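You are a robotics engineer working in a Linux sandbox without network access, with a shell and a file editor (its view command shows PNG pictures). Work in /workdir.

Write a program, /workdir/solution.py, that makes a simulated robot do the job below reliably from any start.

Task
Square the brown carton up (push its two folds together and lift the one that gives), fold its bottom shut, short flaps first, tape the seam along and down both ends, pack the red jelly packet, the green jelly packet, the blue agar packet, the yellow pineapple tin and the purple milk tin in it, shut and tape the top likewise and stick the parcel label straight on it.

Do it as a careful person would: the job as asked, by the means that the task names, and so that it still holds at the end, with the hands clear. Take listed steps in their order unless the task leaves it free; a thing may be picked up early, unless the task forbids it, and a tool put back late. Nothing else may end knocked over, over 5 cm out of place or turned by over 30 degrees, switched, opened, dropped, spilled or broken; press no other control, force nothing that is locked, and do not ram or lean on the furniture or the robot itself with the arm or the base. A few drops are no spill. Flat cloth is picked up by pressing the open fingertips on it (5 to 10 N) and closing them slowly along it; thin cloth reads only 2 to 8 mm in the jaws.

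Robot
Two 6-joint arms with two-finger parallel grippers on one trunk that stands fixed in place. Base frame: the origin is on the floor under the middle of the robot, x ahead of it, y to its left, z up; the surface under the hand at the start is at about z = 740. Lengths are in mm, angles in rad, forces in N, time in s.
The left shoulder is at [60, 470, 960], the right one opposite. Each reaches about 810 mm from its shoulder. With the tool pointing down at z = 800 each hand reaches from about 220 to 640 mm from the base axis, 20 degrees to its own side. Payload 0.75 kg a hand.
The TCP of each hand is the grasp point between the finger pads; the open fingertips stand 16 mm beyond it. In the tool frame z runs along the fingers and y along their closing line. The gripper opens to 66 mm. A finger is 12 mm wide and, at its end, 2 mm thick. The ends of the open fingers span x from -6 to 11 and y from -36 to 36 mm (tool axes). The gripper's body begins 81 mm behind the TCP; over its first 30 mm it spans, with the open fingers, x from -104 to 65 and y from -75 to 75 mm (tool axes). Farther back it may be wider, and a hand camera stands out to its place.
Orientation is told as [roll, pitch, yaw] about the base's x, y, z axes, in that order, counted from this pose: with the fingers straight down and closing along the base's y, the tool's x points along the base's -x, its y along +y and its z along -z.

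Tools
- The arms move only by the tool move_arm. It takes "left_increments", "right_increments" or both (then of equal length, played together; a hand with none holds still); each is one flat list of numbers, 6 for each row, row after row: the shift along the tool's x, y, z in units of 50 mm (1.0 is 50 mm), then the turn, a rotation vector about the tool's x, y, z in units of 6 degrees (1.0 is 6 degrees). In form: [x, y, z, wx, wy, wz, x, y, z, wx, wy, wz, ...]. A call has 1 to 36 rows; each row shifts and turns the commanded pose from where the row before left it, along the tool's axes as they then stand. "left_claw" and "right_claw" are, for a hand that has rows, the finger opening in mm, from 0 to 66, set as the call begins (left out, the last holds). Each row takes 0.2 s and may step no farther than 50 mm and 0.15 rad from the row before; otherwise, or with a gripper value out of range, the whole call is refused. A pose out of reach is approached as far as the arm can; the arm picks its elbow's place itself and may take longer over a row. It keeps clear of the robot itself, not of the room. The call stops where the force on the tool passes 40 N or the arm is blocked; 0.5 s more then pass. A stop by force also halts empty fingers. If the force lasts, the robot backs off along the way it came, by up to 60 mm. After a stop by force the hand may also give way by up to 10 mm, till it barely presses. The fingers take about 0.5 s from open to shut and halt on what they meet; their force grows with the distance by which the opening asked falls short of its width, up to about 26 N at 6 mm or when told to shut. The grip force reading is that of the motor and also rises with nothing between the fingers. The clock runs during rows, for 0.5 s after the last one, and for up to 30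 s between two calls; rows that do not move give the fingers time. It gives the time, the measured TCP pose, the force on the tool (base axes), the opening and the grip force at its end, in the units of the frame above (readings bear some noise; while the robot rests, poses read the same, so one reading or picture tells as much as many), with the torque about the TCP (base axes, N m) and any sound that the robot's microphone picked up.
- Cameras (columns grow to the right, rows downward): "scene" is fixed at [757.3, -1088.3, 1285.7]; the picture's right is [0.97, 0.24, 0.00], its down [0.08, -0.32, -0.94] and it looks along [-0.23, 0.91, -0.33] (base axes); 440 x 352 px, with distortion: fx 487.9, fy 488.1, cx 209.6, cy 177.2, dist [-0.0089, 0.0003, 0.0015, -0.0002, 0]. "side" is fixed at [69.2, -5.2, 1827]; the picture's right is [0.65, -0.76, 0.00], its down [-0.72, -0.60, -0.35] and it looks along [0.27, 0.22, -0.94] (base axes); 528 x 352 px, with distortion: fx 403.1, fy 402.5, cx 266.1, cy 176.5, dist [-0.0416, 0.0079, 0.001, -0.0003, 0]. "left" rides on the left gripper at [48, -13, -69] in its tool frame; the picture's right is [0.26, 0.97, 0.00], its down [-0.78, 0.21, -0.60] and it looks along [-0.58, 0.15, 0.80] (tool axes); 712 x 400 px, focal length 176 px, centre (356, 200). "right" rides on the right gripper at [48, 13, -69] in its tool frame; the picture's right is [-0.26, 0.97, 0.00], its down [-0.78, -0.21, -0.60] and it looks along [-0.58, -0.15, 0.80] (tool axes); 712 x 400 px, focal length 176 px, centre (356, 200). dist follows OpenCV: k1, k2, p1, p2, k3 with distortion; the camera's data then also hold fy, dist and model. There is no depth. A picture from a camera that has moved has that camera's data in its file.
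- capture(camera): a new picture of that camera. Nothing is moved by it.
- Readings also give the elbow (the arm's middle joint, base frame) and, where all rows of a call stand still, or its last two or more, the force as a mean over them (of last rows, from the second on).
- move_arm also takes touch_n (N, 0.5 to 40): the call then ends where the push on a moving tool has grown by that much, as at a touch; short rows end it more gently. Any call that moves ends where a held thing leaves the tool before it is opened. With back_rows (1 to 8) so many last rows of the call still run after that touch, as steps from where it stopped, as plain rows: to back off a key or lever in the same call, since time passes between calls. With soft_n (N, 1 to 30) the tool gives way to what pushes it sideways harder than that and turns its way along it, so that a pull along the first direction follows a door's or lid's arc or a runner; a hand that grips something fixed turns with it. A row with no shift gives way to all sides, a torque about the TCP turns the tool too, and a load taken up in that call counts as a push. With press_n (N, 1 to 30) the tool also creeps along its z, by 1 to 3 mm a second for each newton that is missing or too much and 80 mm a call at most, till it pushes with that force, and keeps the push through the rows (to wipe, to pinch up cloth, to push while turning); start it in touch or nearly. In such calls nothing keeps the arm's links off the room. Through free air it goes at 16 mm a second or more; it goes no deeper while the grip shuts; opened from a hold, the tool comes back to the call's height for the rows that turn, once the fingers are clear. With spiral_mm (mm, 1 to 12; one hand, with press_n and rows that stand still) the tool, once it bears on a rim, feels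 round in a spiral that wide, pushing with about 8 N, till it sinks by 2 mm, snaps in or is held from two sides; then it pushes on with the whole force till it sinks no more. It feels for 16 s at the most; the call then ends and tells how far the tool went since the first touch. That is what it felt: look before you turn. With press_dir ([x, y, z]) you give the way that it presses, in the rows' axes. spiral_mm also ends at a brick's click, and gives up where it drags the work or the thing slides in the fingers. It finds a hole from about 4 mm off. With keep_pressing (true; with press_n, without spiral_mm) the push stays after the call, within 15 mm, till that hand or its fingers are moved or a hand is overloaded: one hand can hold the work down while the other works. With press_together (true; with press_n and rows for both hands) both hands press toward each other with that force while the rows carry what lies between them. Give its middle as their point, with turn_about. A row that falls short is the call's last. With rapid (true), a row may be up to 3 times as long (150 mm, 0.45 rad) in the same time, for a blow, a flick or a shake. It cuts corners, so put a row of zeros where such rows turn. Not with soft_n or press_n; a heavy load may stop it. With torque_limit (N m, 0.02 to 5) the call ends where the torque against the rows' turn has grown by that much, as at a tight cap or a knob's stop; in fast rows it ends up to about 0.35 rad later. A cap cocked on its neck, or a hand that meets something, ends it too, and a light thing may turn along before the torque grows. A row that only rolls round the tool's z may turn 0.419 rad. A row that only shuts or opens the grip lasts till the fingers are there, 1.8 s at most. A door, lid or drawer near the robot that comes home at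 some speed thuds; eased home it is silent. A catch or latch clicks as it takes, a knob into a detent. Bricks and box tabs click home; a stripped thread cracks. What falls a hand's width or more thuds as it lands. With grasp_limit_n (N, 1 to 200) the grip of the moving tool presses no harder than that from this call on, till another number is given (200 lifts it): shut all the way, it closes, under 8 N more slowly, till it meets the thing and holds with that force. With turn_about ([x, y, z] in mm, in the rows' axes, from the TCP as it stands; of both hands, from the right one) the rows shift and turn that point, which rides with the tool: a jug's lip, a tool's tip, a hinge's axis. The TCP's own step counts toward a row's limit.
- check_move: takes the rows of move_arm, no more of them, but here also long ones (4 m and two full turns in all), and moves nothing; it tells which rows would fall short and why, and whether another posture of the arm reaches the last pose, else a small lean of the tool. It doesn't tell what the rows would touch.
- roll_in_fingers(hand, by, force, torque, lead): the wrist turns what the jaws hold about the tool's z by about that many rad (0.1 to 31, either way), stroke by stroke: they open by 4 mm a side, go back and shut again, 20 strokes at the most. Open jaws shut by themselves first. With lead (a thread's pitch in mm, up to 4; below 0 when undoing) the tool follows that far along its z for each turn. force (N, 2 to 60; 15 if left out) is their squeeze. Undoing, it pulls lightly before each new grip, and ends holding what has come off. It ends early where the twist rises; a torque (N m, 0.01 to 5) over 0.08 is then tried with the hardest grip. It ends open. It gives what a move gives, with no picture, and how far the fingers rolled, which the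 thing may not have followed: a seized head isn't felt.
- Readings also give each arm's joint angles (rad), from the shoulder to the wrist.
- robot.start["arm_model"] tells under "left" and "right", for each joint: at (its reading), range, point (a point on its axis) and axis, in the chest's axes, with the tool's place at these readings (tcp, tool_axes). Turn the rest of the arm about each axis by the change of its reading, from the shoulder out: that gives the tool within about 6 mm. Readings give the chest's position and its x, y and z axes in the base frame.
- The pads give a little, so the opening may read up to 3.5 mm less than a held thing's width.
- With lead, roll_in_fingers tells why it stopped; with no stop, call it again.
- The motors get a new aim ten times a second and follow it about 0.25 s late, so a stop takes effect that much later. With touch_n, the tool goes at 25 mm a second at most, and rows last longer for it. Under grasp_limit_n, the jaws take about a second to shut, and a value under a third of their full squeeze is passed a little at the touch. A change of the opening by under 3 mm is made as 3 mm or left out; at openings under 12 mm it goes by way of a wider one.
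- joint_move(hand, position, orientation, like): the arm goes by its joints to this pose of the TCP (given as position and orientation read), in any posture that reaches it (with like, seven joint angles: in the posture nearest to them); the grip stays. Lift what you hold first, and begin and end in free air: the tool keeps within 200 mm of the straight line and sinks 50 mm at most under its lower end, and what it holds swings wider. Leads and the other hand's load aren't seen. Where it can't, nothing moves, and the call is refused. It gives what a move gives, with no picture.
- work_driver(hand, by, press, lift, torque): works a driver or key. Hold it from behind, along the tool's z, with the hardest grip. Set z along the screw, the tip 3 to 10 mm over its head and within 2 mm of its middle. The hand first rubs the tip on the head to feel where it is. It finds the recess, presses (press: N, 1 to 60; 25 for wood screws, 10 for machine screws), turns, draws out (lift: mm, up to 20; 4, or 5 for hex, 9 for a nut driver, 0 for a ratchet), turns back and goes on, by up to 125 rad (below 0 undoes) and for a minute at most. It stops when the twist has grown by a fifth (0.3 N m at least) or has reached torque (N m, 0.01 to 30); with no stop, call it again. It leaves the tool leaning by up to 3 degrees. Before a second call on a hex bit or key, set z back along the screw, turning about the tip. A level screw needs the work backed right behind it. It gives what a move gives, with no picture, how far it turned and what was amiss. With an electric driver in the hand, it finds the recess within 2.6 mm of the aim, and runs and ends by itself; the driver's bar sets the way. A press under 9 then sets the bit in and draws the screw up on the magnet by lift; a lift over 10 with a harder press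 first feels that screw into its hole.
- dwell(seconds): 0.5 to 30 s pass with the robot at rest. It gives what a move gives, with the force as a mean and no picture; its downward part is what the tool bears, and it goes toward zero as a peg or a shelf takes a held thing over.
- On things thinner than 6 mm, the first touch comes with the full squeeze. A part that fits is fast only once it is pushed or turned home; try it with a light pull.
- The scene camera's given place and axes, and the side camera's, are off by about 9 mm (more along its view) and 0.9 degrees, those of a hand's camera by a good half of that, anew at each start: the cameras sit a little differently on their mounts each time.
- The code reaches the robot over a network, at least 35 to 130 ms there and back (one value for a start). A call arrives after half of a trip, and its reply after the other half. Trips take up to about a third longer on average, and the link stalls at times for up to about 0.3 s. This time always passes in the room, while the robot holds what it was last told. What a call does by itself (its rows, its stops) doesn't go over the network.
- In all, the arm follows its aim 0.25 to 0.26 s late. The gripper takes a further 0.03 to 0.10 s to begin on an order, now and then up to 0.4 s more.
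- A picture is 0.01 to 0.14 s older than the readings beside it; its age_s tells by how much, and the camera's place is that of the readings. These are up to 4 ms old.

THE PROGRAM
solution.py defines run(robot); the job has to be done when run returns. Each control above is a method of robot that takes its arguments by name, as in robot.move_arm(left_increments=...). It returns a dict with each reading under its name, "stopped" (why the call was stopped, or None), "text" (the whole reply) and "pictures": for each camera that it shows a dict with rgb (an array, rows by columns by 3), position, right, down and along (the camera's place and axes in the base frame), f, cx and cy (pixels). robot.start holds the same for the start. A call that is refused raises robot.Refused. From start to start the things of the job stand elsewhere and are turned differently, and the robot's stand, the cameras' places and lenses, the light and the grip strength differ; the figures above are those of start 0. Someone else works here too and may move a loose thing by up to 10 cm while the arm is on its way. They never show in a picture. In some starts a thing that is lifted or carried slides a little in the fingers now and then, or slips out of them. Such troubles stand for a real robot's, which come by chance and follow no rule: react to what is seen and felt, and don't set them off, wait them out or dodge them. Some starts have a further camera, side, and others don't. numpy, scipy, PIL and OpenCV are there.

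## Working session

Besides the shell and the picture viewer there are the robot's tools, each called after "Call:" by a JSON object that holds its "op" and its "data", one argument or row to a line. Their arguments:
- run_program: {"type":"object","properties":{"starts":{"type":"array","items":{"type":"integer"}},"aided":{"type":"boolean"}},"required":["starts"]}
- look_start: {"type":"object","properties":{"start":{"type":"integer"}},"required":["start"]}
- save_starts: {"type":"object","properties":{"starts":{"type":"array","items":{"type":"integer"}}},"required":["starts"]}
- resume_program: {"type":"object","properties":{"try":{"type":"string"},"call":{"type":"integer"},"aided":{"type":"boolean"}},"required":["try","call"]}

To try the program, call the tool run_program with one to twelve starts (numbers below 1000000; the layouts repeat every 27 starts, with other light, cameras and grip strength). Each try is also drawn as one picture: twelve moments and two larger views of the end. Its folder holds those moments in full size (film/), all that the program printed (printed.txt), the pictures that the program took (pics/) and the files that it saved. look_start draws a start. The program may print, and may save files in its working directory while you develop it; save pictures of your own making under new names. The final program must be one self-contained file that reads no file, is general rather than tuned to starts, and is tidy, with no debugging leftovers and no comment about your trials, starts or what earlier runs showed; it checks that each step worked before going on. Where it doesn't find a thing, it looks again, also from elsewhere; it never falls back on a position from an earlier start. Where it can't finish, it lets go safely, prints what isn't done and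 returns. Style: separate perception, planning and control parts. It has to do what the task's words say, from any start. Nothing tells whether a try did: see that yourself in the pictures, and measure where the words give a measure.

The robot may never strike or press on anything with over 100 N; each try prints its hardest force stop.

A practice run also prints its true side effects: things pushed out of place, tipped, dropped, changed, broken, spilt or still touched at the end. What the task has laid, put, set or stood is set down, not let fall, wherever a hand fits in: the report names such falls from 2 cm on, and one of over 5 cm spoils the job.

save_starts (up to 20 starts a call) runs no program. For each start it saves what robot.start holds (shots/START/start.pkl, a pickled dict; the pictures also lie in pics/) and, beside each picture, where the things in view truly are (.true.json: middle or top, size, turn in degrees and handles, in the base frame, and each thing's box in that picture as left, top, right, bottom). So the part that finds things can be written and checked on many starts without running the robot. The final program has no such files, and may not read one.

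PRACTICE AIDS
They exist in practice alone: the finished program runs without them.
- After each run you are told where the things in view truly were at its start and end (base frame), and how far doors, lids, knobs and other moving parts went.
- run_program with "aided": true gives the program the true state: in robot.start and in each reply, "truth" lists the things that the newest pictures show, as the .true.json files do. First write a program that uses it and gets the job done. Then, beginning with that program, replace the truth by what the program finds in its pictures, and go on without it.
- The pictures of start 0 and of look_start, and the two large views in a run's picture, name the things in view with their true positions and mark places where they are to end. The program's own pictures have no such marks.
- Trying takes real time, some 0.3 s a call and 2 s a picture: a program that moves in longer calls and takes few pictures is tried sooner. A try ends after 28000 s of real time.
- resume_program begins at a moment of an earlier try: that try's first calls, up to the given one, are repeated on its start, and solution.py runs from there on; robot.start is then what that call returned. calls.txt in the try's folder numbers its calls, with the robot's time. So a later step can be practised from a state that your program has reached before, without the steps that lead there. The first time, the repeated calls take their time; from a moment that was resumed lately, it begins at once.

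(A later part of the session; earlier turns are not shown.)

```bash
cd /workdir; wc -l prog/*.py; cat prog/4_job.py
```

```text
   174 prog/0_base.py
   675 prog/1_see.py
   679 prog/2_plan.py
   160 prog/3_control.py
   644 prog/4_job.py
  2332 total


# ======================================================================================
# The job
# ======================================================================================

OPEN = 66
GENTLE, LIGHT, FIRM = 10, 12, 200
BUMP = 20
TRIES = 3
FLAT = 8
UPRIGHT, SPLAYED, AJAR, SHUT = (0,) * 4, (-45,) * 4, (55, 85, 55, 85), (90,) * 4


class Job:
    """The steps, each of which looks before it acts and checks what it did."""

    def __init__(self, robot):
        self.calibration = Calibration()
        self.arms = Arms(robot, self.calibration)
        self.carton = self.box = self.label = self.gun = self.gun_home = self.gun_place = self.hold = None
        self.shear, self.flaps, self.flipped = 2.0, UPRIGHT, False
        self.goods, self.views, self.set_down = {}, [], None

    def steps(self):
        return (('find the things', self.survey), ('lay the tape gun ready', self.park_gun),
                ('square the carton up', self.square), ('stand it up', self.stand_up),
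                ('fold its bottom shut', self.fold_bottom), ('tape the bottom', self.tape),
                ('turn the box over', self.turn_box), ('pack the goods', self.fill),
                ('fold the top shut', self.fold_top), ('tape the top', self.tape),
                ('put the tape gun back', self.return_gun), ('stick the label on', self.stick_label))

    # ---- Trying and letting go ---------------------------------------------------------

    def repeat(self, failure, act, done, tries=TRIES):
        """Call act(number) till done() tells that it has worked, and give what that told."""
        for number in range(tries):
            try:
                act(number)
            except Mishap:
                self.let_go()
            result = done()
            if result:
                return result
        raise Trouble(failure)

    def let_go(self):
        """Set down what a hand still holds, open both and lift them clear."""
        arms, set_down, self.set_down = self.arms, self.set_down, None
        if set_down:
            with suppress(Mishap):
                set_down()
        for hand in HANDS:
            arms.carry(hand)
        with suppress(Mishap):
            arms.stay(HANDS, 4, claw=OPEN)
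        for hand in sorted(HANDS, key=lambda h: -arms.pose(h).p[2]):
            with suppress(Mishap):
                arms.move({hand: getting_clear(hand, arms.goal(hand), 260)}, step=15)
            with suppress(Mishap):
                arms.jump(hand, for_hand(hand, REST))

    # ---- Looking -----------------------------------------------------------------------

    def look(self, ways, height=0):
        self.arms.travel(ways, height, claw=OPEN)
        self.views = [self.arms.view(hand) for hand in ways]
        return self.views

    def sweep(self, postures, height=0):
        """Pictures from both hands in a series of postures."""
        return [view for n, q in enumerate(postures)
                for view in self.look({hand: at_joints(hand, q) for hand in HANDS}, 0 if n else height)]

    def search(self, find, glances, height, tries=len(GLANCES)):
        """Look from one place after another till find(views) gives something."""
        for number in range(tries):
            with suppress(Mishap):
                found = find(self.look(glances(number), height))
                if found:
                    return found
        return None

    def close_in(self, sought, find, glances, spot, height):
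        """Follow a thing up till it is seen where it was expected; if it is lost, sweep the table."""
        for _ in range(2 * TRIES):
            found = self.search(lambda views: find(views, spot), lambda n: glances(spot, n), height)
            if found and found.distance(spot) < 20:
                return found
            spot = found or next(iter(sought.guess(self.sweep(LOOKOUTS, 290))), None)
            if spot is None:
                break
        raise Trouble(f'the {sought.name} is not to be found')

    def survey(self):
        def act(number):
            postures = [q + vec(-0.12 * number, 0, 0, 0, 0, 0) for q in SURVEY]
            for hand in HANDS:
                self.arms.jump(hand, for_hand(hand, postures[0]))
            views = self.sweep(postures)
            self.carton = calibrate(views, self.calibration)
            self.gun = likeliest(views, sought_gun(False))
            self.label = likeliest(views, sought_label())
            self.goods = {good: likeliest(views, sought_good(good), self.gun if good.kind == 'red' else None)
                          for good in GOODS}
            self.arms.rest(*HANDS)

        def likeliest(views, sought, avoid=None):
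            return next(iter(sought.guess(views, avoid=avoid)), None)

        def done():
            return all((self.carton, self.gun, self.label, *self.goods.values()))
        self.repeat('not all of them are to be seen', act, done)

    # ---- The tape gun on the table -----------------------------------------------------

    def see_gun(self):
        def find(views, spot):
            found = find_gun(views, spot, self.flipped)
            if found:
                self.flipped = found[1]
            return found and found[0]

        def glances(spot, number):
            handle = spot.at(95 if self.flipped else -75, 0, GUN_AXIS)
            return {'right': glance(handle, aim(spot.yaw, 0), (0, 0, 90), number)}
        self.gun = self.close_in(sought_gun(self.flipped), find, glances, self.gun, 200)

    def holds_gun(self):
        return 15 < self.arms.gap('right') < 27

    def grasp_gun(self, grip):
        """Take the handle lightly, so that the gun can swing in the fingers."""
        ways = to_handle(self.gun, self.flipped, grip)
        self.arms.move({'right': ways[0]}, claw=52)
        self.arms.move({'right': ways[1:]}, step=10)
        self.arms.stay(['right'], 9, claw=0, grip=LIGHT)
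        if not self.holds_gun():
            raise Mishap('the fingers missed the handle')
        self.arms.carry('right', Load(GUN_WEIGHT / 3))

    def lower_gun(self, ways, spot, flipped):
        """Ease the roller onto the table, let the gun swing down and let go of it."""
        touch = raised(ways[0], 7 if flipped else 0)
        self.arms.move({'right': [raised(touch, 50), raised(touch, 18)]}, step=20)
        self.arms.move({'right': touch}, step=5)
        self.arms.carry('right', Load(GUN_WEIGHT / 3))
        self.arms.move({'right': ways[1:]}, step=15, claw=0, grip=LIGHT)
        self.gun, self.flipped, self.set_down = spot, flipped, None
        self.arms.carry('right')
        self.arms.stay(['right'], 4, claw=55)
        self.arms.shift('right', Z * 60)

    def turn_gun_over(self, flipped, target):
        """Turn the gun end over end till it lies at target, flipped or not."""
        def act(number):
            self.grasp_gun(END_GRIP)
            raising = gun_raising(self.gun, self.flipped)
            arms.move({'right': raising}, step=15)
            arms.stay(['right'], 3, claw=0, grip=FIRM)
            arms.carry('right', Load(GUN_WEIGHT))
            self.set_down = lay_down
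            arms.move({'right': raised(raising[-1], 55)}, step=20)
            lay_down()

        def lay_down():
            if self.holds_gun():
                self.lower_gun(gun_laying(target, not self.flipped), target, not self.flipped)

        def done():
            self.see_gun()
            return (self.flipped == flipped and self.gun.distance(target) < 28
                    and abs(self.gun.yaw - target.yaw) < 18)
        arms = self.arms
        self.repeat('the tape gun cannot be turned over', act, done, 2 * TRIES)

    def park_gun(self):
        self.see_gun()
        self.gun_home, self.gun_place = self.gun, gun_park(self.goods.values())
        self.turn_gun_over(True, self.gun_place)
        self.arms.rest('right')

    def return_gun(self):
        self.arms.rest('left')
        self.see_gun()
        self.turn_gun_over(False, gun_return(self.gun_home))
        self.arms.rest('right')

    # ---- Setting the carton up ---------------------------------------------------------

    def see_lying(self):
        middle = self.carton.shifted(u=WIDTH / 2 * cos(self.shear))
        top = 40 + 0.8 * WIDTH * sin(self.shear)
        found = self.search(lambda views: find_lying(views, self.carton, self.shear),
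                            lambda n: box_glance(middle, top, n), 260)
        if not found:
            raise Trouble('the carton is not to be found')
        self.carton, self.shear = found.spot, found.values[3]

    def bring_carton(self):
        """Drag the flat carton to where both arms reach its folds."""
        def act(number):
            arms.travel(pressing_flat(self.carton, 40), 160, claw=40)
            arms.move(pressing_flat(self.carton, 10, -4 * Z), step=8, hold=1)
            arms.move(dragging(self.carton, place), step=10, spin=3)
            self.carton = place
            arms.move({hand: [replace(way, push=-2 * Z), raised(way, 40)]
                       for hand, way in pressing_flat(place, 10).items()}, step=12)

        def done():
            self.see_lying()
            return self.carton.distance(place) < 20 and abs(self.carton.yaw - place.yaw) < 8
        arms, place = self.arms, squaring_place(self.goods.values())
        if not done():
            self.repeat('the carton cannot be brought within reach', act, done, TRIES + 1)

    def corner(self, hand):
        posture = self.arms.pose(hand)
        return posture.p + posture.R @ CORNER

    def span(self):
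        return np.linalg.norm(self.corner('left') - self.corner('right'))

    def take_folds(self, poke):
        """Fingertips jam when they slide on the table, so the left hand hovers as it closes up."""
        arms, upright = self.arms, (3, poke[1])
        for apart in (12, 19):
            beside = flat_folds(self.carton, upright, 0, apart=apart, down=1)
            arms.travel({hand: raised(way, 30) for hand, way in beside.items()}, 160, claw=56)
            arms.move(beside, step=8, hold=1)
            if all(arms.pose(hand).p[2] < beside[hand].p[2] + 6 for hand in HANDS):
                break
        hover = arms.pose('left').p[2] - beside['left'].p[2] + 2.5
        stop = self.carton.local(self.corner('right'))[0]
        spot = self.carton.shifted(u=stop - LENGTH / 2 - WIDTH)
        pushing = flat_folds(spot, upright, 5)['left']
        arms.move({'left': [raised(beside['left'], hover + 1), replace(pushing, p=pushing.p + Z * hover)]},
                  step=5, hold=2)
        fold = spot.shifted(u=spot.local(self.corner('left'))[0] + LENGTH / 2)
        landed = flat_folds(fold, poke, 0, apart=2, down=1)['left']
        arms.move({'left': [raised(landed, hover + 2), landed]}, step=5, spin=4, hold=1)
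        self.carton = spot.toward(fold, 0.5)
        arms.move(flat_folds(self.carton, poke, 8, down=1), hold=2)

    def break_open(self, poke):
        """Push the flat carton's folds together and lift the right one till it gives."""
        self.take_folds(poke)
        arms, spot = self.arms, self.carton
        near = self.carton = replace(spot, x=385)
        arms.move(both([flat_folds(spot.toward(near, k), poke, 8, k) for k in (0.1, 0.4, 0.7, 1)]), step=10, hold=1)
        flat = self.span()
        for squeeze in range(11, 30, 2):
            arms.move(flat_folds(near, poke, squeeze, 1), hold=1)
            if self.span() < flat - 8:
                self.shear = 45
                return
        arms.move(both([flat_folds(near, poke, 7, k) for k in (1, 0.6, 0.3, 0)]), step=10)
        arms.move(flat_folds(near, poke, 0, apart=14), step=8)
        raise Mishap('the fold does not give')

    def take_open_folds(self):
        beside = open_folds(self.carton, self.shear, 0, 0, 12)
        self.arms.travel({hand: raised(way, 30) for hand, way in beside.items()}, 200, claw=56)
        self.arms.move(beside, step=8)

    def square(self):
        def act(number):
            if self.shear < FLAT:
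                self.bring_carton()
            for hand in HANDS:
                arms.carry(hand, Load(contact=CORNER))
            if self.shear < FLAT:
                self.break_open(POKES[number % len(POKES)])
            else:
                self.take_open_folds()
            arms.move(pushing_open(self.carton, self.shear), step=7)
            arms.move(overbending(self.carton, place, self.shear), step=8, hold=3)
            arms.move(letting_out(place), step=8)
            self.carton, self.shear = place, 80
            for hand in HANDS:
                arms.carry(hand)

        def done():
            self.see_lying()
            return self.shear > 55
        arms, place = self.arms, tube_place(self.goods.values(), self.label)
        self.repeat('the carton does not open', act, done, 2 * TRIES)

    def pinch_flaps(self):
        self.arms.stay(HANDS, 7, claw=0, grip=LIGHT)
        if min(map(self.arms.gap, HANDS)) < BOARD / 3:
            raise Mishap('the fingers missed a flap')

    def stand_up(self):
        def act(number):
            if number:
                self.see_lying()
                if self.shear < 55:
                    self.square()
            tube = self.carton.shifted(u=WIDTH / 2 * cos(self.shear))
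            ways = to_lying_flaps(tube)
            arms.travel(ways[0], 260, claw=40)
            arms.move(both(ways[1:-1]))
            arms.move(ways[-1], step=10)
            self.pinch_flaps()
            arms.move(tumbling(tube, STOOD_UP), step=15)
            arms.move(pinch(STOOD_UP, STANDING - 2, tilt=-25), step=5)
            arms.stay(HANDS, 4, claw=20)
            self.box = Box(STOOD_UP, STANDING)
            self.carry_box()
        arms, self.box = self.arms, Box(STOOD_UP, STANDING)
        self.repeat('the carton does not stand', act, lambda: self.sees_box(UPRIGHT))

    # ---- The opened box ----------------------------------------------------------------

    def sees_box(self, *looks, kind='card', hands=HANDS, afar=False):
        """Look for the box, its upper flaps at about one of these sets of angles; update its place and theirs."""
        box = self.box
        top = box.top + FLAP * max(0, cos(np.abs(looks[0]).min()))

        def glances(number):
            ways = box_glance(box.spot, top, number, afar)
            return {hand: ways[hand] for hand in hands}
        found = self.search(lambda views: find_box(views, box.spot, box.middle, looks, kind), glances, top + 45)
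        if found:
            self.box, self.flaps = replace(box, spot=found.spot), tuple(found.values[4:])
        return bool(found)

    def see_box(self, *looks, **options):
        if not self.sees_box(*looks, **options):
            raise Trouble('the box is not to be found')

    def carry_box(self):
        """The fingers stand open astride the upright short flaps: take the box to the work place."""
        arms, start, middle = self.arms, self.box.spot, self.box.middle
        arms.move(pinch(start, middle))
        self.pinch_flaps()
        arms.move(carrying(start, WORK, middle), step=10)
        self.box = Box(WORK, middle)
        arms.move(pinch(WORK, middle - 2), step=5)
        arms.stay(HANDS, 4, claw=30)
        arms.move(pinch(WORK, middle, beyond=45))

    def box_is_near(self, distance, angle):
        return self.box.spot.distance(WORK) < distance and abs(self.box.spot.yaw - WORK.yaw) < angle

    def centre_box(self, flaps, distance=18, angle=6, kind='card'):
        """Bring the box back to the work place if it has strayed from it."""
        def act(number):
            box = self.box
            if flaps == UPRIGHT:
                arms.travel(pinch(box.spot, box.middle, beyond=50), box.top + 120, claw=44)
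                self.carry_box()
            elif flaps == SPLAYED:
                arms.travel(in_corners(box.spot, 130, 32), CARRYING, claw=4)
                arms.move(sliding(box.spot, WORK), step=7)
            else:
                ways = shifting(box, WORK)
                arms.travel(ways[0], box.top + 120, claw=OPEN)
                arms.move(both(ways[1:]), step=8)
            self.box = replace(box, spot=WORK)

        def done():
            self.see_box(flaps, kind=kind)
            return self.box_is_near(distance, angle)
        arms = self.arms
        if not self.box_is_near(distance, angle):
            self.repeat('the box cannot be brought to the work place', act, done)

    def fold_bottom(self):
        def short_flaps(number):
            self.centre_box(self.flaps if number else UPRIGHT)
            arms.travel(firsts(self.box.straddling(OVER_SHORT_FLAP)), 255, claw=OPEN)
            arms.move(self.box.straddling(SHORT_FLAP_IN), step=12)
            arms.stay(HANDS, 11, claw=0, grip=LIGHT)
            arms.stay(HANDS, 4, claw=50)
            arms.move(self.box.straddling(OFF_SHORT_FLAP), step=15)

        def short_flaps_down():
            self.see_box(*((0, right, 0, left) for right in (90, 10) for left in (90, 10)))
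            return min(self.flaps[1::2]) > 74

        def long_flaps(number):
            self.centre_box(self.flaps, 30, 8)
            outside = {hand: outside_long(self.box, hand, 100, 56) for hand in HANDS}
            arms.travel(firsts(outside), 270, claw=4)
            arms.move(outside, step=15)
            arms.move({hand: folding_long(self.box, hand, 0) for hand in HANDS}, step=7)
            self.let_long_flaps_go()
        arms = self.arms
        self.repeat('the short flaps do not stay down', short_flaps, short_flaps_down)
        self.repeat('the long flaps do not fold', long_flaps, self.long_flaps_folded)

    def let_long_flaps_go(self):
        self.arms.wait(5)
        self.arms.move({hand: off_long(self.box, hand) for hand in HANDS}, step=10)

    def long_flaps_folded(self):
        self.see_box(AJAR)
        return min(self.flaps[::2]) > 38

    # ---- Taping ------------------------------------------------------------------------

    def take_gun(self):
        """Pick the gun up and see how it lies in the fingers."""
        arms = self.arms
        self.see_gun()
        if not self.flipped or self.gun.distance(self.gun_place) > 60:
            self.turn_gun_over(True, self.gun_place)
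        self.grasp_gun(TAPE_GRIP)
        taking = gun_taking(self.gun)
        arms.move({'right': taking[1:-1]}, step=15)
        arms.stay(['right'], 3, claw=0, grip=FIRM)
        arms.move({'right': taking[-1]}, step=15)
        arms.carry('right', Load(GUN_WEIGHT, GUN_MIDDLE))
        self.set_down = self.rescue_gun
        arms.move({'right': [raised(taking[-1], 40), gun_upright(self.gun), SHOWING_GUN]}, step=20, hold=1)
        self.hold = self.search(lambda views: find_hold(views, arms.pose('right')), gun_glance, 290, TRIES)
        if not self.holds_gun() or not self.hold or not fit_to_tape(self.hold):
            raise Mishap('the gun lies badly in the fingers')
        arms.carry('right', Load(GUN_WEIGHT, GUN_MIDDLE, self.hold.roller))

    def put_gun_down(self):
        self.arms.move({'right': gun_upright(self.gun_place)}, step=20)
        self.lower_gun(gun_taking(self.gun_place)[::-1], self.gun_place, True)

    def rescue_gun(self):
        arms = self.arms
        if self.holds_gun():
            arms.move({'left': getting_clear('left', arms.goal('left'), 290)}, step=15)
            arms.move({'right': highest('right', arms.goal('right'), self.box.top + 230)}, step=15)
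            self.put_gun_down()

    def draw_tape(self):
        arms, box = self.arms, self.box

        def roll(states, **options):
            arms.move({'right': rolling(box, self.hold, states)}, **options)
        arms.travel({'left': landing(box)[0]}, box.top + 100, claw=OPEN)
        arms.move({'left': landing(box)[1:]}, step=6, spin=3.5)
        roll(to_first_end(box))
        roll(AT_FIRST_END, step=5, hold=3)
        roll(UP_FIRST_END, step=6)
        roll(ONTO_SEAM, step=4, hold=2)
        roll(SEAM_START, step=7)
        arms.move({'left': making_way(box)}, step=10)
        roll(ALONG_SEAM, step=7)
        arms.move({'left': steadying(box)[:2]}, step=15)
        arms.move({'left': steadying(box)[2:]}, step=4)
        roll(DOWN_SECOND_END, step=5)
        roll(CUTTING, step=5, spin=3)
        roll(OFF_SECOND_END, step=15)
        arms.move({'left': steadying(box)[1::-1]}, step=12)

    def tape(self):
        def act(number):
            kind = 'taped card' if number else 'card'
            self.centre_box(self.flaps, 35, 8, kind)
            self.take_gun()
            self.see_box(self.flaps, kind=kind, hands=['left'])
            self.draw_tape()
            self.put_gun_down()

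        def done():
            self.see_box(SHUT, AJAR, kind='taped card')
            box, views = self.box, self.views

            def taped(more):
                views.extend(more)
                return seam_is_taped(views, box.spot, box.top) and ends_are_taped(views, box.spot, box.top)
            shut = np.mean(self.flaps[::2]) > 66
            return shut and self.search(taped, lambda n: end_glances(box, n), box.top + 45, 2)
        self.repeat('the tape does not hold', act, done, 2 * TRIES)

    # ---- Turning the box over and filling it -------------------------------------------

    def turn_box(self):
        def act(number):
            spot = self.box.spot
            ways = to_corners(spot)
            arms.travel(ways[0], 240, claw=OPEN)
            arms.move(both(ways[1:4]), spin=8)
            arms.move(both(ways[4:]), step=10)
            arms.move(by_corners(spot, STANDING, 0, 35, squeeze=12), hold=2)
            arms.move(turning_over(spot, WORK))
            self.box = replace(self.box, spot=turned_over(WORK))
            arms.move(by_corners(WORK, SITTING - 2, 180, -35, squeeze=12), step=5)
            arms.move(both(off_corners(WORK)[:2]), step=7)
            arms.move(off_corners(WORK)[2])

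        def done():
            """The outline is the same either way up, but the tape shows only on the shut side."""
            self.box = Box(self.box.spot, SITTING)
            self.see_box(UPRIGHT, kind='taped card')
            return not shows_tape(self.views, self.box.spot, STANDING + SITTING)
        arms = self.arms
        self.repeat('the box does not turn over', act, done)
        self.centre_box(UPRIGHT)

    def splay(self):
        def act(number):
            for long in (False, True):
                ways = splaying(self.box, long)
                arms.travel(firsts(ways), 200, claw=4)
                arms.move({hand: w[1:-1] for hand, w in ways.items()}, step=8, hold=5)
                arms.move({hand: w[-1] for hand, w in ways.items()}, step=15)

        def done():
            self.see_box(SPLAYED)
            return max(self.flaps) < -20
        arms = self.arms
        self.repeat('the flaps do not stay out of the way', act, done)

    def see_good(self, good):
        def glances(spot, number):
            way = picking(good, spot, [])
            return {nearer_hand(spot): glance(way.p, way.R, (0, 0, 85), number)}
        self.goods[good] = self.close_in(sought_good(good), lambda views, spot: find_good(views, good, spot),
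                                         glances, self.goods[good], CARRYING)

    def pack(self, good):
        def act(number):
            nonlocal released
            released = False
            self.centre_box(SPLAYED, 30, 9)
            self.see_good(good)
            spot = self.goods[good]
            hand = nearer_hand(spot)
            others = {other: place for other, place in self.goods.items() if other != good}
            way = picking(good, spot, obstacles(others, self.label, self.gun, self.box))
            middle = way.R.T @ (spot.at(height=good.height / 2) - way.p) * (1, 0, 1)
            arms.travel({hand: drawn_back(way, 55)}, 120, claw=opening_for(good))
            arms.move({hand: way}, step=5, touch=BUMP)
            arms.stay([hand], 8, claw=0, grip=GENTLE)
            check_hold(hand)
            arms.carry(hand, Load(1))
            self.set_down = lambda: carry(hand, way)
            arms.move({hand: lifting(hand, way)}, step=30)
            self.see_box(SPLAYED, hands=[other for other in HANDS if other != hand], afar=True)
            if not self.box_is_near(45, 14):
                raise Mishap('the box has moved')
            carry(hand, packing(self.box, good, middle))
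            released = True

        def carry(hand, way):
            check_hold(hand)
            arms.move({hand: over_the_top(hand, arms.goal(hand), raised(way, 50), CARRYING)}, step=30, spin=7)
            arms.move({hand: way}, step=10)
            self.set_down = None
            arms.carry(hand)
            arms.stay([hand], 3, claw=good.width + 6)
            arms.move({hand: [drawn_back(way, 30), highest(hand, way, 190)]}, step=20)

        def check_hold(hand):
            if not -6 < arms.gap(hand) - good.width < 9:
                raise Mishap(f'the fingers do not hold the {good.name}')

        def done():
            self.see_box(SPLAYED, hands=[nearer_hand(self.goods[good])])
            box = self.box
            return shows_in_box(self.views, good, box.spot) or released and self.search(
                lambda views: shows_in_box(views, good, box.spot), lambda n: box_glance(box.spot, 150, n), 195)
        arms, released = self.arms, False
        self.repeat(f'the {good.name} cannot be packed', act, done, 2 * TRIES)
        del self.goods[good]

    def fill(self):
        self.splay()
        for good in GOODS:
            self.pack(good)

    def fold_top(self):
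        def act(number):
            box = self.box
            short = folding_short(box)
            arms.travel(firsts(short), 210, claw=4)
            arms.move({hand: ways[1] for hand, ways in short.items()})
            arms.move({hand: ways[2:] for hand, ways in short.items()}, step=10, hold=10)
            arms.move(off_short(box), step=15)
            arms.move({'right': bridging(box)[:2]}, claw=OPEN)
            arms.move({'right': bridging(box)[2:]}, step=8)
            arms.move({'left': to_far_long(box)}, step=20)
            arms.move({'left': holding_far_long(box)}, step=8)
            arms.move({'right': off_bridge(box)}, step=15)
            arms.move({'right': outside_long(box, 'right', 165, 20)[1]}, claw=4)
            arms.move({'right': folding_long(box, 'right', -60)}, step=8)
            self.let_long_flaps_go()
        arms = self.arms
        self.see_box(SPLAYED)
        self.centre_box(SPLAYED, 26, 6)
        self.repeat('the flaps do not fold', act, self.long_flaps_folded)

    # ---- The label ---------------------------------------------------------------------

    def see_label(self):
        def glances(spot, number):
            return {'left': glance(spot.at(height=FEEDER), aim(spot.yaw, 30), (0, 0, 90), number)}
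        self.label = self.close_in(sought_label(), sought_label().find, glances, self.label, 220)

    def stick_label(self):
        def act(number):
            box = self.box
            self.see_label()
            peel, lay = peeling(self.label), laying_label(box)
            arms.travel({'left': peel[0]}, 170, claw=24)
            arms.move({'left': peel[1]}, step=8)
            arms.stay(['left'], 8, claw=0, grip=FIRM)
            arms.move({'left': peel[2:]}, step=7)
            arms.move({'left': lay[0], 'right': ready_to_dab(box)}, claw={'right': 44})
            arms.move({'left': lay[1:5]}, step=5)
            arms.move({'right': raised(dabbing(box, 28)[0], 45)})
            arms.move({'right': dabbing(box, 28)}, step=5)
            arms.move({'left': lay[5]}, claw=12, hold=3)
            arms.move({'left': lay[6:]}, step=8)
            arms.move({'right': dabbing(box, -28)}, step=5)
            arms.shift('right', 100 * Z)

        def stuck():
            box = self.box
            sought = sought_label(box.top, range(-90, 90, 6))
            return self.search(lambda views: sought.find(views, box.spot),
                               lambda n: {'right': box_glance(box.spot, box.top, n)['right']}, box.top + 100, TRIES)
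        arms = self.arms
        self.see_box(SHUT, kind='taped card')
        self.centre_box(SHUT, 35, 8, 'taped card')
        arms.rest('right')
        label = self.repeat('the label is not on the box', act, stuck)
        arms.rest(*HANDS)
        if abs(wrap(label.yaw - self.box.spot.yaw, 0, 180)) > 10:
            raise Trouble('the label sticks askew')


def run(robot):
    job = Job(robot)
    steps = job.steps()
    for number, (name, step) in enumerate(steps):
        try:
            step()
        except (Trouble, ArithmeticError, ValueError) as trouble:
            job.let_go()
            print(f'Could not {name}: {trouble}.')
            print('Not done:', '; '.join(name for name, _ in steps[number:]) + '.')
            return
    print('The box is packed, taped and labelled.')
```

```bash
cd /workdir; cat prog/0_base.py; cat prog/3_control.py
```

```text
"""Square up, fold, tape, pack and label a carton with two arms.

Lengths are in mm, forces in N, joint angles in rad and all other angles in degrees.
The file has five parts: geometry, perception, planning, control and the job.
"""
from contextlib import suppress
from dataclasses import astuple, dataclass, field, replace
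from typing import Callable

import cv2
import numpy as np
from scipy.ndimage import map_coordinates
from scipy.spatial.transform import Rotation

# ======================================================================================
# Geometry
# ======================================================================================

DEG = np.pi / 180
X, Y, Z = np.eye(3)
ZERO = np.zeros(3)
HANDS = ('left', 'right')
SIDES = (('left', 1), ('right', -1))
TABLE, TABLE_EDGE = 740.0, 270.0
DOWN = np.diag([-1.0, 1.0, -1.0])


class Trouble(Exception):
    """A step can't be carried out, or didn't work."""


class Mishap(Trouble):
    """An attempt went wrong in a way that another one may put right."""


class Unreachable(Mishap):
    """A planned move lies beyond an arm's reach."""


def vec(*values):
    return np.array(values, float)


def unit(v):
    return v / np.linalg.norm(v)


def turn(rotvec):
    return cv2.Rodrigues(np.asarray(rotvec, float))[0]


def about(axis, degrees):
    return turn(axis * degrees * DEG)


def rotvec(R):
    return Rotation.from_matrix(R).as_rotvec()


def sin(degrees):
    return np.sin(degrees * DEG)


def cos(degrees):
    return np.cos(degrees * DEG)


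def heading(v):
    return np.arctan2(v[1], v[0]) / DEG


def wrap(degrees, middle=0.0, period=360.0):
    """The equivalent angle that lies nearest to middle."""
    return middle + (degrees - middle + period / 2) % period - period / 2


def aim(azimuth, tilt, roll=0.0):
    """Tool axes: fingers tilted from straight down toward an azimuth, then rolled."""
    return about(Z, azimuth) @ about(Y, -tilt) @ DOWN @ about(Z, roll)


@dataclass(frozen=True)
class Spot:
    """Where a thing stands on the table: u runs along it, v across it."""
    x: float
    y: float
    yaw: float

    @property
    def U(self):
        return vec(cos(self.yaw), sin(self.yaw), 0)

    @property
    def V(self):
        return vec(-sin(self.yaw), cos(self.yaw), 0)

    def at(self, u=0.0, v=0.0, height=0.0):
        return vec(self.x, self.y, TABLE + height) + u * self.U + v * self.V

    def local(self, point):
        return about(Z, -self.yaw) @ (point - self.at())

    def shifted(self, u=0.0, v=0.0, yaw=0.0):
        return Spot(*self.at(u, v)[:2], self.yaw + yaw)

    def toward(self, other, share):
        return Spot(self.x + (other.x - self.x) * share, self.y + (other.y - self.y) * share,
                    self.yaw + (other.yaw - self.yaw) * share)

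    def distance(self, other):
        return np.hypot(self.x - other.x, self.y - other.y)


SHOULDER = {'left': vec(60, 470, 960), 'right': vec(60, -470, 960)}
JOINT_LOW = vec(-3.054, -1.815, 0.42, -3.054, -1.832, -3.054)
JOINT_HIGH = vec(3.054, 1.2217, 3.106, 3.054, 2.199, 3.054)
MIRROR = vec(-1, 1, 1, -1, 1, -1)
UPPER_ARM, FOREARM, HAND_LENGTH, ELBOW_OFFSET = 305.9, 300.0, 199.8, 0.196
FLANGE = np.array([[0, 0, 1.0], [0, 1, 0], [-1, 0, 0]])
TIP = 16.0


@dataclass
class Posture:
    """An arm at given joint angles."""
    p: np.ndarray
    R: np.ndarray
    axes: np.ndarray
    pivots: np.ndarray

    def jacobian(self, point):
        """How a point on the tool shifts, and the tool turns, with each joint."""
        return np.vstack([np.cross(self.axes, point - self.pivots).T, self.axes.T])


def forward(hand, q):
    base = turn(Z * q[0])
    lean = q[1] + ELBOW_OFFSET
    shoulder = SHOULDER[hand]
    elbow = shoulder + base @ vec(np.sin(lean), 0, np.cos(lean)) * UPPER_ARM
    forearm = base @ turn(Y * (q[1] + q[2] - np.pi / 2))
    wrist = elbow + FOREARM * forearm[:, 0]
    rolled = forearm @ turn(X * q[3])
    R = rolled @ turn(Y * q[4]) @ turn(X * q[5]) @ FLANGE
    axes = np.array([Z, base[:, 1], base[:, 1], forearm[:, 0], rolled[:, 1], R[:, 2]])
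    pivots = np.array([shoulder, shoulder, elbow, wrist, wrist, wrist])
    return Posture(wrist + HAND_LENGTH * R[:, 2], R, axes, pivots)


def inverse(hand, p, R, wrist_up=False):
    """Joint angles for a tool pose, or None where it is out of reach."""
    d = p - HAND_LENGTH * R[:, 2] - SHOULDER[hand]
    c = (d @ d - UPPER_ARM ** 2 - FOREARM ** 2) / (2 * UPPER_ARM * FOREARM)
    if abs(c) > 1:
        return None
    bend = np.arccos(c)
    q0 = np.arctan2(d[1], d[0])
    q1 = (np.arctan2(np.hypot(d[0], d[1]), d[2]) - ELBOW_OFFSET
          - np.arctan2(FOREARM * np.sin(bend), UPPER_ARM + FOREARM * c))
    q2 = bend + ELBOW_OFFSET
    M = (turn(Z * q0) @ turn(Y * (q1 + q2 - np.pi / 2))).T @ R @ FLANGE.T
    s = -1 if wrist_up else 1
    q = vec(q0, q1, q2, np.arctan2(s * M[1, 0], -s * M[2, 0]),
            s * np.arccos(np.clip(M[0, 0], -1, 1)), np.arctan2(s * M[0, 1], s * M[0, 2]))
    return q if np.all(q > JOINT_LOW + 0.02) and np.all(q < JOINT_HIGH - 0.02) else None


def for_hand(hand, q):
    """The left arm's joint angles are the right one's, mirrored."""
    return q * MIRROR if hand == 'left' else q


def read_joints(reply, hand):
    return for_hand(hand, np.delete(np.array(reply[hand + '_joint angles'], float), 2))

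# ======================================================================================
# Control
# ======================================================================================

JOINT_STIFFNESS = vec(75, 270, 200, 75, 150, 11) * 1000
MAX_ROWS = 36


class Stopped(Mishap):
    """The robot refused a move or ended it early."""


@dataclass
class Load:
    """What a hand carries, and the point at which it pushes (tool axes)."""
    weight: float = 0.0
    middle: np.ndarray = field(default_factory=ZERO.copy)
    contact: np.ndarray = field(default_factory=ZERO.copy)


class Arm:
    """Turns true joint angles and wanted pushes into commands for one soft arm."""

    def __init__(self, hand, calibration):
        self.hand = hand
        self.calibration = calibration
        self.load = Load()
        self.command = self.goal = self.drag = None

    def true_joints(self, reply):
        return read_joints(reply, self.hand) + self.calibration.joints(self.hand)

    def reset(self, reply):
        """After a stop the arm is told to stay where it is."""
        self.goal, self.drag = Row(self.true_joints(reply), ZERO), np.zeros(6)
        self.command = self.command_for(self.goal)

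    def lead(self, posture, q):
        """How far the command has to lie ahead to make up for sag and friction."""
        upper, fore = np.sin(q[1] + ELBOW_OFFSET), np.sin(q[1] + q[2])
        along = posture.axes @ np.cross(Z, posture.R[:, 2])
        across = posture.axes @ np.cross(Z, posture.R[:, 0])
        sag = vec(0, -17.3 * upper - 8.9 * fore - 3.4 * along[1], -6.9 * fore - 4.9 * along[2],
                  -6.8 * along[3] + 3.4 * across[3], -4.2 * along[4] + 2 * across[4], 0)
        friction = vec(2, 6.5 + 13 * abs(upper), 7 + 2 * along[2], 3.5, 3.5, 3.5)
        return (sag + friction * self.drag) / 1000

    def command_for(self, row):
        posture = forward(self.hand, row.q)
        lift = self.load.weight * Z
        torque = (np.cross(posture.R @ self.load.contact, row.push)
                  + np.cross(posture.R @ self.load.middle, lift))
        give = posture.jacobian(posture.p).T @ np.r_[row.push + lift, torque] / JOINT_STIFFNESS
        q = row.q - self.calibration.joints(self.hand) + self.lead(posture, row.q) + give
        aimed = forward(self.hand, q)
        return aimed.p, aimed.R

    def advance(self, row):
        """The shift and turn, in the robot's units, that lead on to this row."""
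        self.drag = np.clip(self.drag + (row.q - self.goal.q) / 0.004, -1, 1)
        (p0, R0), (p1, R1) = self.command, self.command_for(row)
        shift, spin = R0.T @ (p1 - p0), rotvec(R0.T @ R1)
        shift *= min(1, 49.5 / max(np.linalg.norm(shift), 1e-9))
        spin *= min(1, 0.148 / max(np.linalg.norm(spin), 1e-9))
        self.command, self.goal = (p0 + R0 @ shift, R0 @ turn(spin)), row
        return [*(shift / 50), *(spin / (6 * DEG))]


class Arms:
    """Both arms: plays planned ways and tells how they went."""

    def __init__(self, robot, calibration):
        self.robot = robot
        self.reply = robot.start
        self.arm = {hand: Arm(hand, calibration) for hand in HANDS}
        self.reset()

    def reset(self):
        for arm in self.arm.values():
            arm.reset(self.reply)

    def call(self, control, **arguments):
        try:
            self.reply = control(**arguments)
            reason = self.reply['stopped'] or next((key for key in self.reply if 'out of reach' in key), None)
        except self.robot.Refused as refusal:
            reason = f'refused: {refusal}'
        if reason:
            self.reset()
            raise Stopped(reason)

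    def pose(self, hand):
        return forward(hand, self.arm[hand].true_joints(self.reply))

    def goal(self, hand):
        row = self.arm[hand].goal
        posture = forward(hand, row.q)
        return Way(posture.p, posture.R, row.push, wrist_up=row.q[4] < 0)

    def gap(self, hand):
        return self.reply[hand + '_finger_gap']

    def carry(self, hand, load=None):
        self.arm[hand].load = load or Load()

    def jump(self, hand, q):
        """A move by the joints, after which the commanded pose is known."""
        arm = self.arm[hand]
        arm.goal, arm.drag = Row(q, ZERO), np.zeros(6)
        p, R = arm.command = arm.command_for(arm.goal)
        like = np.insert(for_hand(hand, q), 2, 0.0)
        angles = Rotation.from_matrix(R @ DOWN).as_euler('xyz')
        self.call(self.robot.joint_move, hand=hand, position=p.tolist(), orientation=angles.tolist(),
                  like=like.tolist())

    def move(self, ways, step=25.0, spin=6.0, hold=0, claw=None, grip=None, touch=None):
        """Play ways ({hand: way or list}) together.

        claw is one opening or {hand: opening}; grip limits the squeeze; a push of touch stops the move.
        """
        rows = plan_rows({hand: self.arm[hand].goal for hand in ways}, ways, step, spin)
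        options = {name: force for name, force in (('grasp_limit_n', grip), ('touch_n', touch)) if force}
        if claw is not None:
            openings = claw if isinstance(claw, dict) else dict.fromkeys(ways, claw)
            options.update({hand + '_claw': float(gap) for hand, gap in openings.items()})
        rows += rows[-1:] * hold
        for first in range(0, len(rows), MAX_ROWS):
            for hand in ways:
                options[hand + '_increments'] = [float(x) for row in rows[first:first + MAX_ROWS]
                                                 for x in self.arm[hand].advance(row[hand])]
            self.call(self.robot.move_arm, **options)

    def travel(self, ways, height, claw=None):
        """Go to poses by way of a height over the table; a wrist that has to flip does so up there."""
        for hand, way in ways.items():
            if way.wrist_up != self.goal(hand).wrist_up:
                self.move({hand: highest(hand, self.goal(hand), height)})
                above = highest(hand, way, height)
                self.jump(hand, solve(hand, above.p, above.R, above.wrist_up))
        self.move({hand: over_the_top(hand, self.goal(hand), way, height) for hand, way in ways.items()},
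                  step=40, spin=8, hold=1, claw=claw)

    def rest(self, *hands):
        self.travel({hand: at_joints(hand, REST) for hand in hands}, 290)

    def stay(self, hands, rows, claw=None, grip=None):
        self.move({hand: self.goal(hand) for hand in hands}, hold=rows - 1, claw=claw, grip=grip)

    def shift(self, hand, by, **options):
        goal = self.goal(hand)
        self.move({hand: replace(goal, p=goal.p + by, push=ZERO)}, **options)

    def wait(self, seconds):
        self.call(self.robot.dwell, seconds=seconds)

    def view(self, hand):
        picture = self.robot.capture(camera=hand)['pictures'][hand]
        return View(hand, read_joints(self.reply, hand), self.gap(hand), picture, self.arm[hand].calibration)
```

```bash
cd /workdir; for s in 1002 1003 1005 1006 1009 1011; do echo "== $s"; ls runs/111_start$s/pics | wc -l; ls -la --time-style=full-iso runs/111_start$s | head; done; tail -5 runs/111_start1003/calls.txt; dmesg 2>/dev/null | tail -20
```

```text
== 1002
52
total 116
drwxr-xr-x   4 agent agent   4096 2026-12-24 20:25:29.486974872 +0000 .
drwxr-xr-x 168 agent agent   4096 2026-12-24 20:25:28.798974846 +0000 ..
drwxr-xr-x   2 agent agent   4096 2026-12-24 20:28:12.754980839 +0000 .link
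drwxr-xr-x   2 agent agent   4096 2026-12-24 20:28:12.741813824 +0000 pics
-rw-r--r--   1 agent agent      0 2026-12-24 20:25:29.203706641 +0000 printed.txt
-rw-r--r--   1 agent agent 100951 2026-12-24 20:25:28.823046874 +0000 solution.py
== 1003
52
total 1152
drwxr-xr-x   4 agent agent    4096 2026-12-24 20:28:15.802980950 +0000 .
drwxr-xr-x 168 agent agent    4096 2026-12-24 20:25:28.798974846 +0000 ..
-rw-r--r--   1 agent agent     630 1970-01-01 00:00:00.000000000 +0000 calls.txt
drwxr-xr-x   2 agent agent    4096 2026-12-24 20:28:15.302980932 +0000 film
-rw-r--r--   1 agent agent 1054492 1970-01-01 00:00:00.000000000 +0000 film.png
drwxr-xr-x   2 agent agent    4096 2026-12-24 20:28:10.294980749 +0000 pics
-rw-r--r--   1 agent agent       0 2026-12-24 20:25:05.038973978 +0000 printed.txt
-rw-r--r--   1 agent agent  100951 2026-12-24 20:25:04.724750250 +0000 solution.py
== 1005
52
total 116
drwxr-xr-x   4 agent agent   4096 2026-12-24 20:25:27.542974801 +0000 .
drwxr-xr-x 168 agent agent   4096 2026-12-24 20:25:28.798974846 +0000 ..
drwxr-xr-x   2 agent agent   4096 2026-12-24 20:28:11.374980789 +0000 .link
drwxr-xr-x   2 agent agent   4096 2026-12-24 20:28:11.354980788 +0000 pics
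-rw-r--r--   1 agent agent      0 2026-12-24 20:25:27.346974793 +0000 printed.txt
-rw-r--r--   1 agent agent 100951 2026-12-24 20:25:27.005124832 +0000 solution.py
== 1006
52
total 116
drwxr-xr-x   4 agent agent   4096 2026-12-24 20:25:28.470974834 +0000 .
drwxr-xr-x 168 agent agent   4096 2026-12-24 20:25:28.798974846 +0000 ..
drwxr-xr-x   2 agent agent   4096 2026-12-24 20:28:11.426980790 +0000 .link
drwxr-xr-x   2 agent agent   4096 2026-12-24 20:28:11.394980789 +0000 pics
-rw-r--r--   1 agent agent      0 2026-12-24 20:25:28.242974826 +0000 printed.txt
-rw-r--r--   1 agent agent 100951 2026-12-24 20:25:27.886464360 +0000 solution.py
== 1009
52
total 116
drwxr-xr-x   4 agent agent   4096 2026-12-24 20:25:06.602974035 +0000 .
drwxr-xr-x 168 agent agent   4096 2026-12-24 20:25:28.798974846 +0000 ..
drwxr-xr-x   2 agent agent   4096 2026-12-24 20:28:10.366980752 +0000 .link
drwxr-xr-x   2 agent agent   4096 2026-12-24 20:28:10.338980751 +0000 pics
-rw-r--r--   1 agent agent      0 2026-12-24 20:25:06.581636250 +0000 printed.txt
-rw-r--r--   1 agent agent 100951 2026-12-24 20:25:06.258819199 +0000 solution.py
== 1011
52
total 116
drwxr-xr-x   4 agent agent   4096 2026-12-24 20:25:29.150974859 +0000 .
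drwxr-xr-x 168 agent agent   4096 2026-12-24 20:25:28.798974846 +0000 ..
drwxr-xr-x   2 agent agent   4096 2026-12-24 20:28:11.366980788 +0000 .link
drwxr-xr-x   2 agent agent   4096 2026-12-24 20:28:11.342980787 +0000 pics
-rw-r--r--   1 agent agent      0 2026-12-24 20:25:28.802974847 +0000 printed.txt
-rw-r--r--   1 agent agent 100951 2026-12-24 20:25:28.440425077 +0000 solution.py
31 38.4 s capture
32 38.5 s capture
33 43.7 s move_arm
34 43.8 s capture
35 43.9 s capture
```

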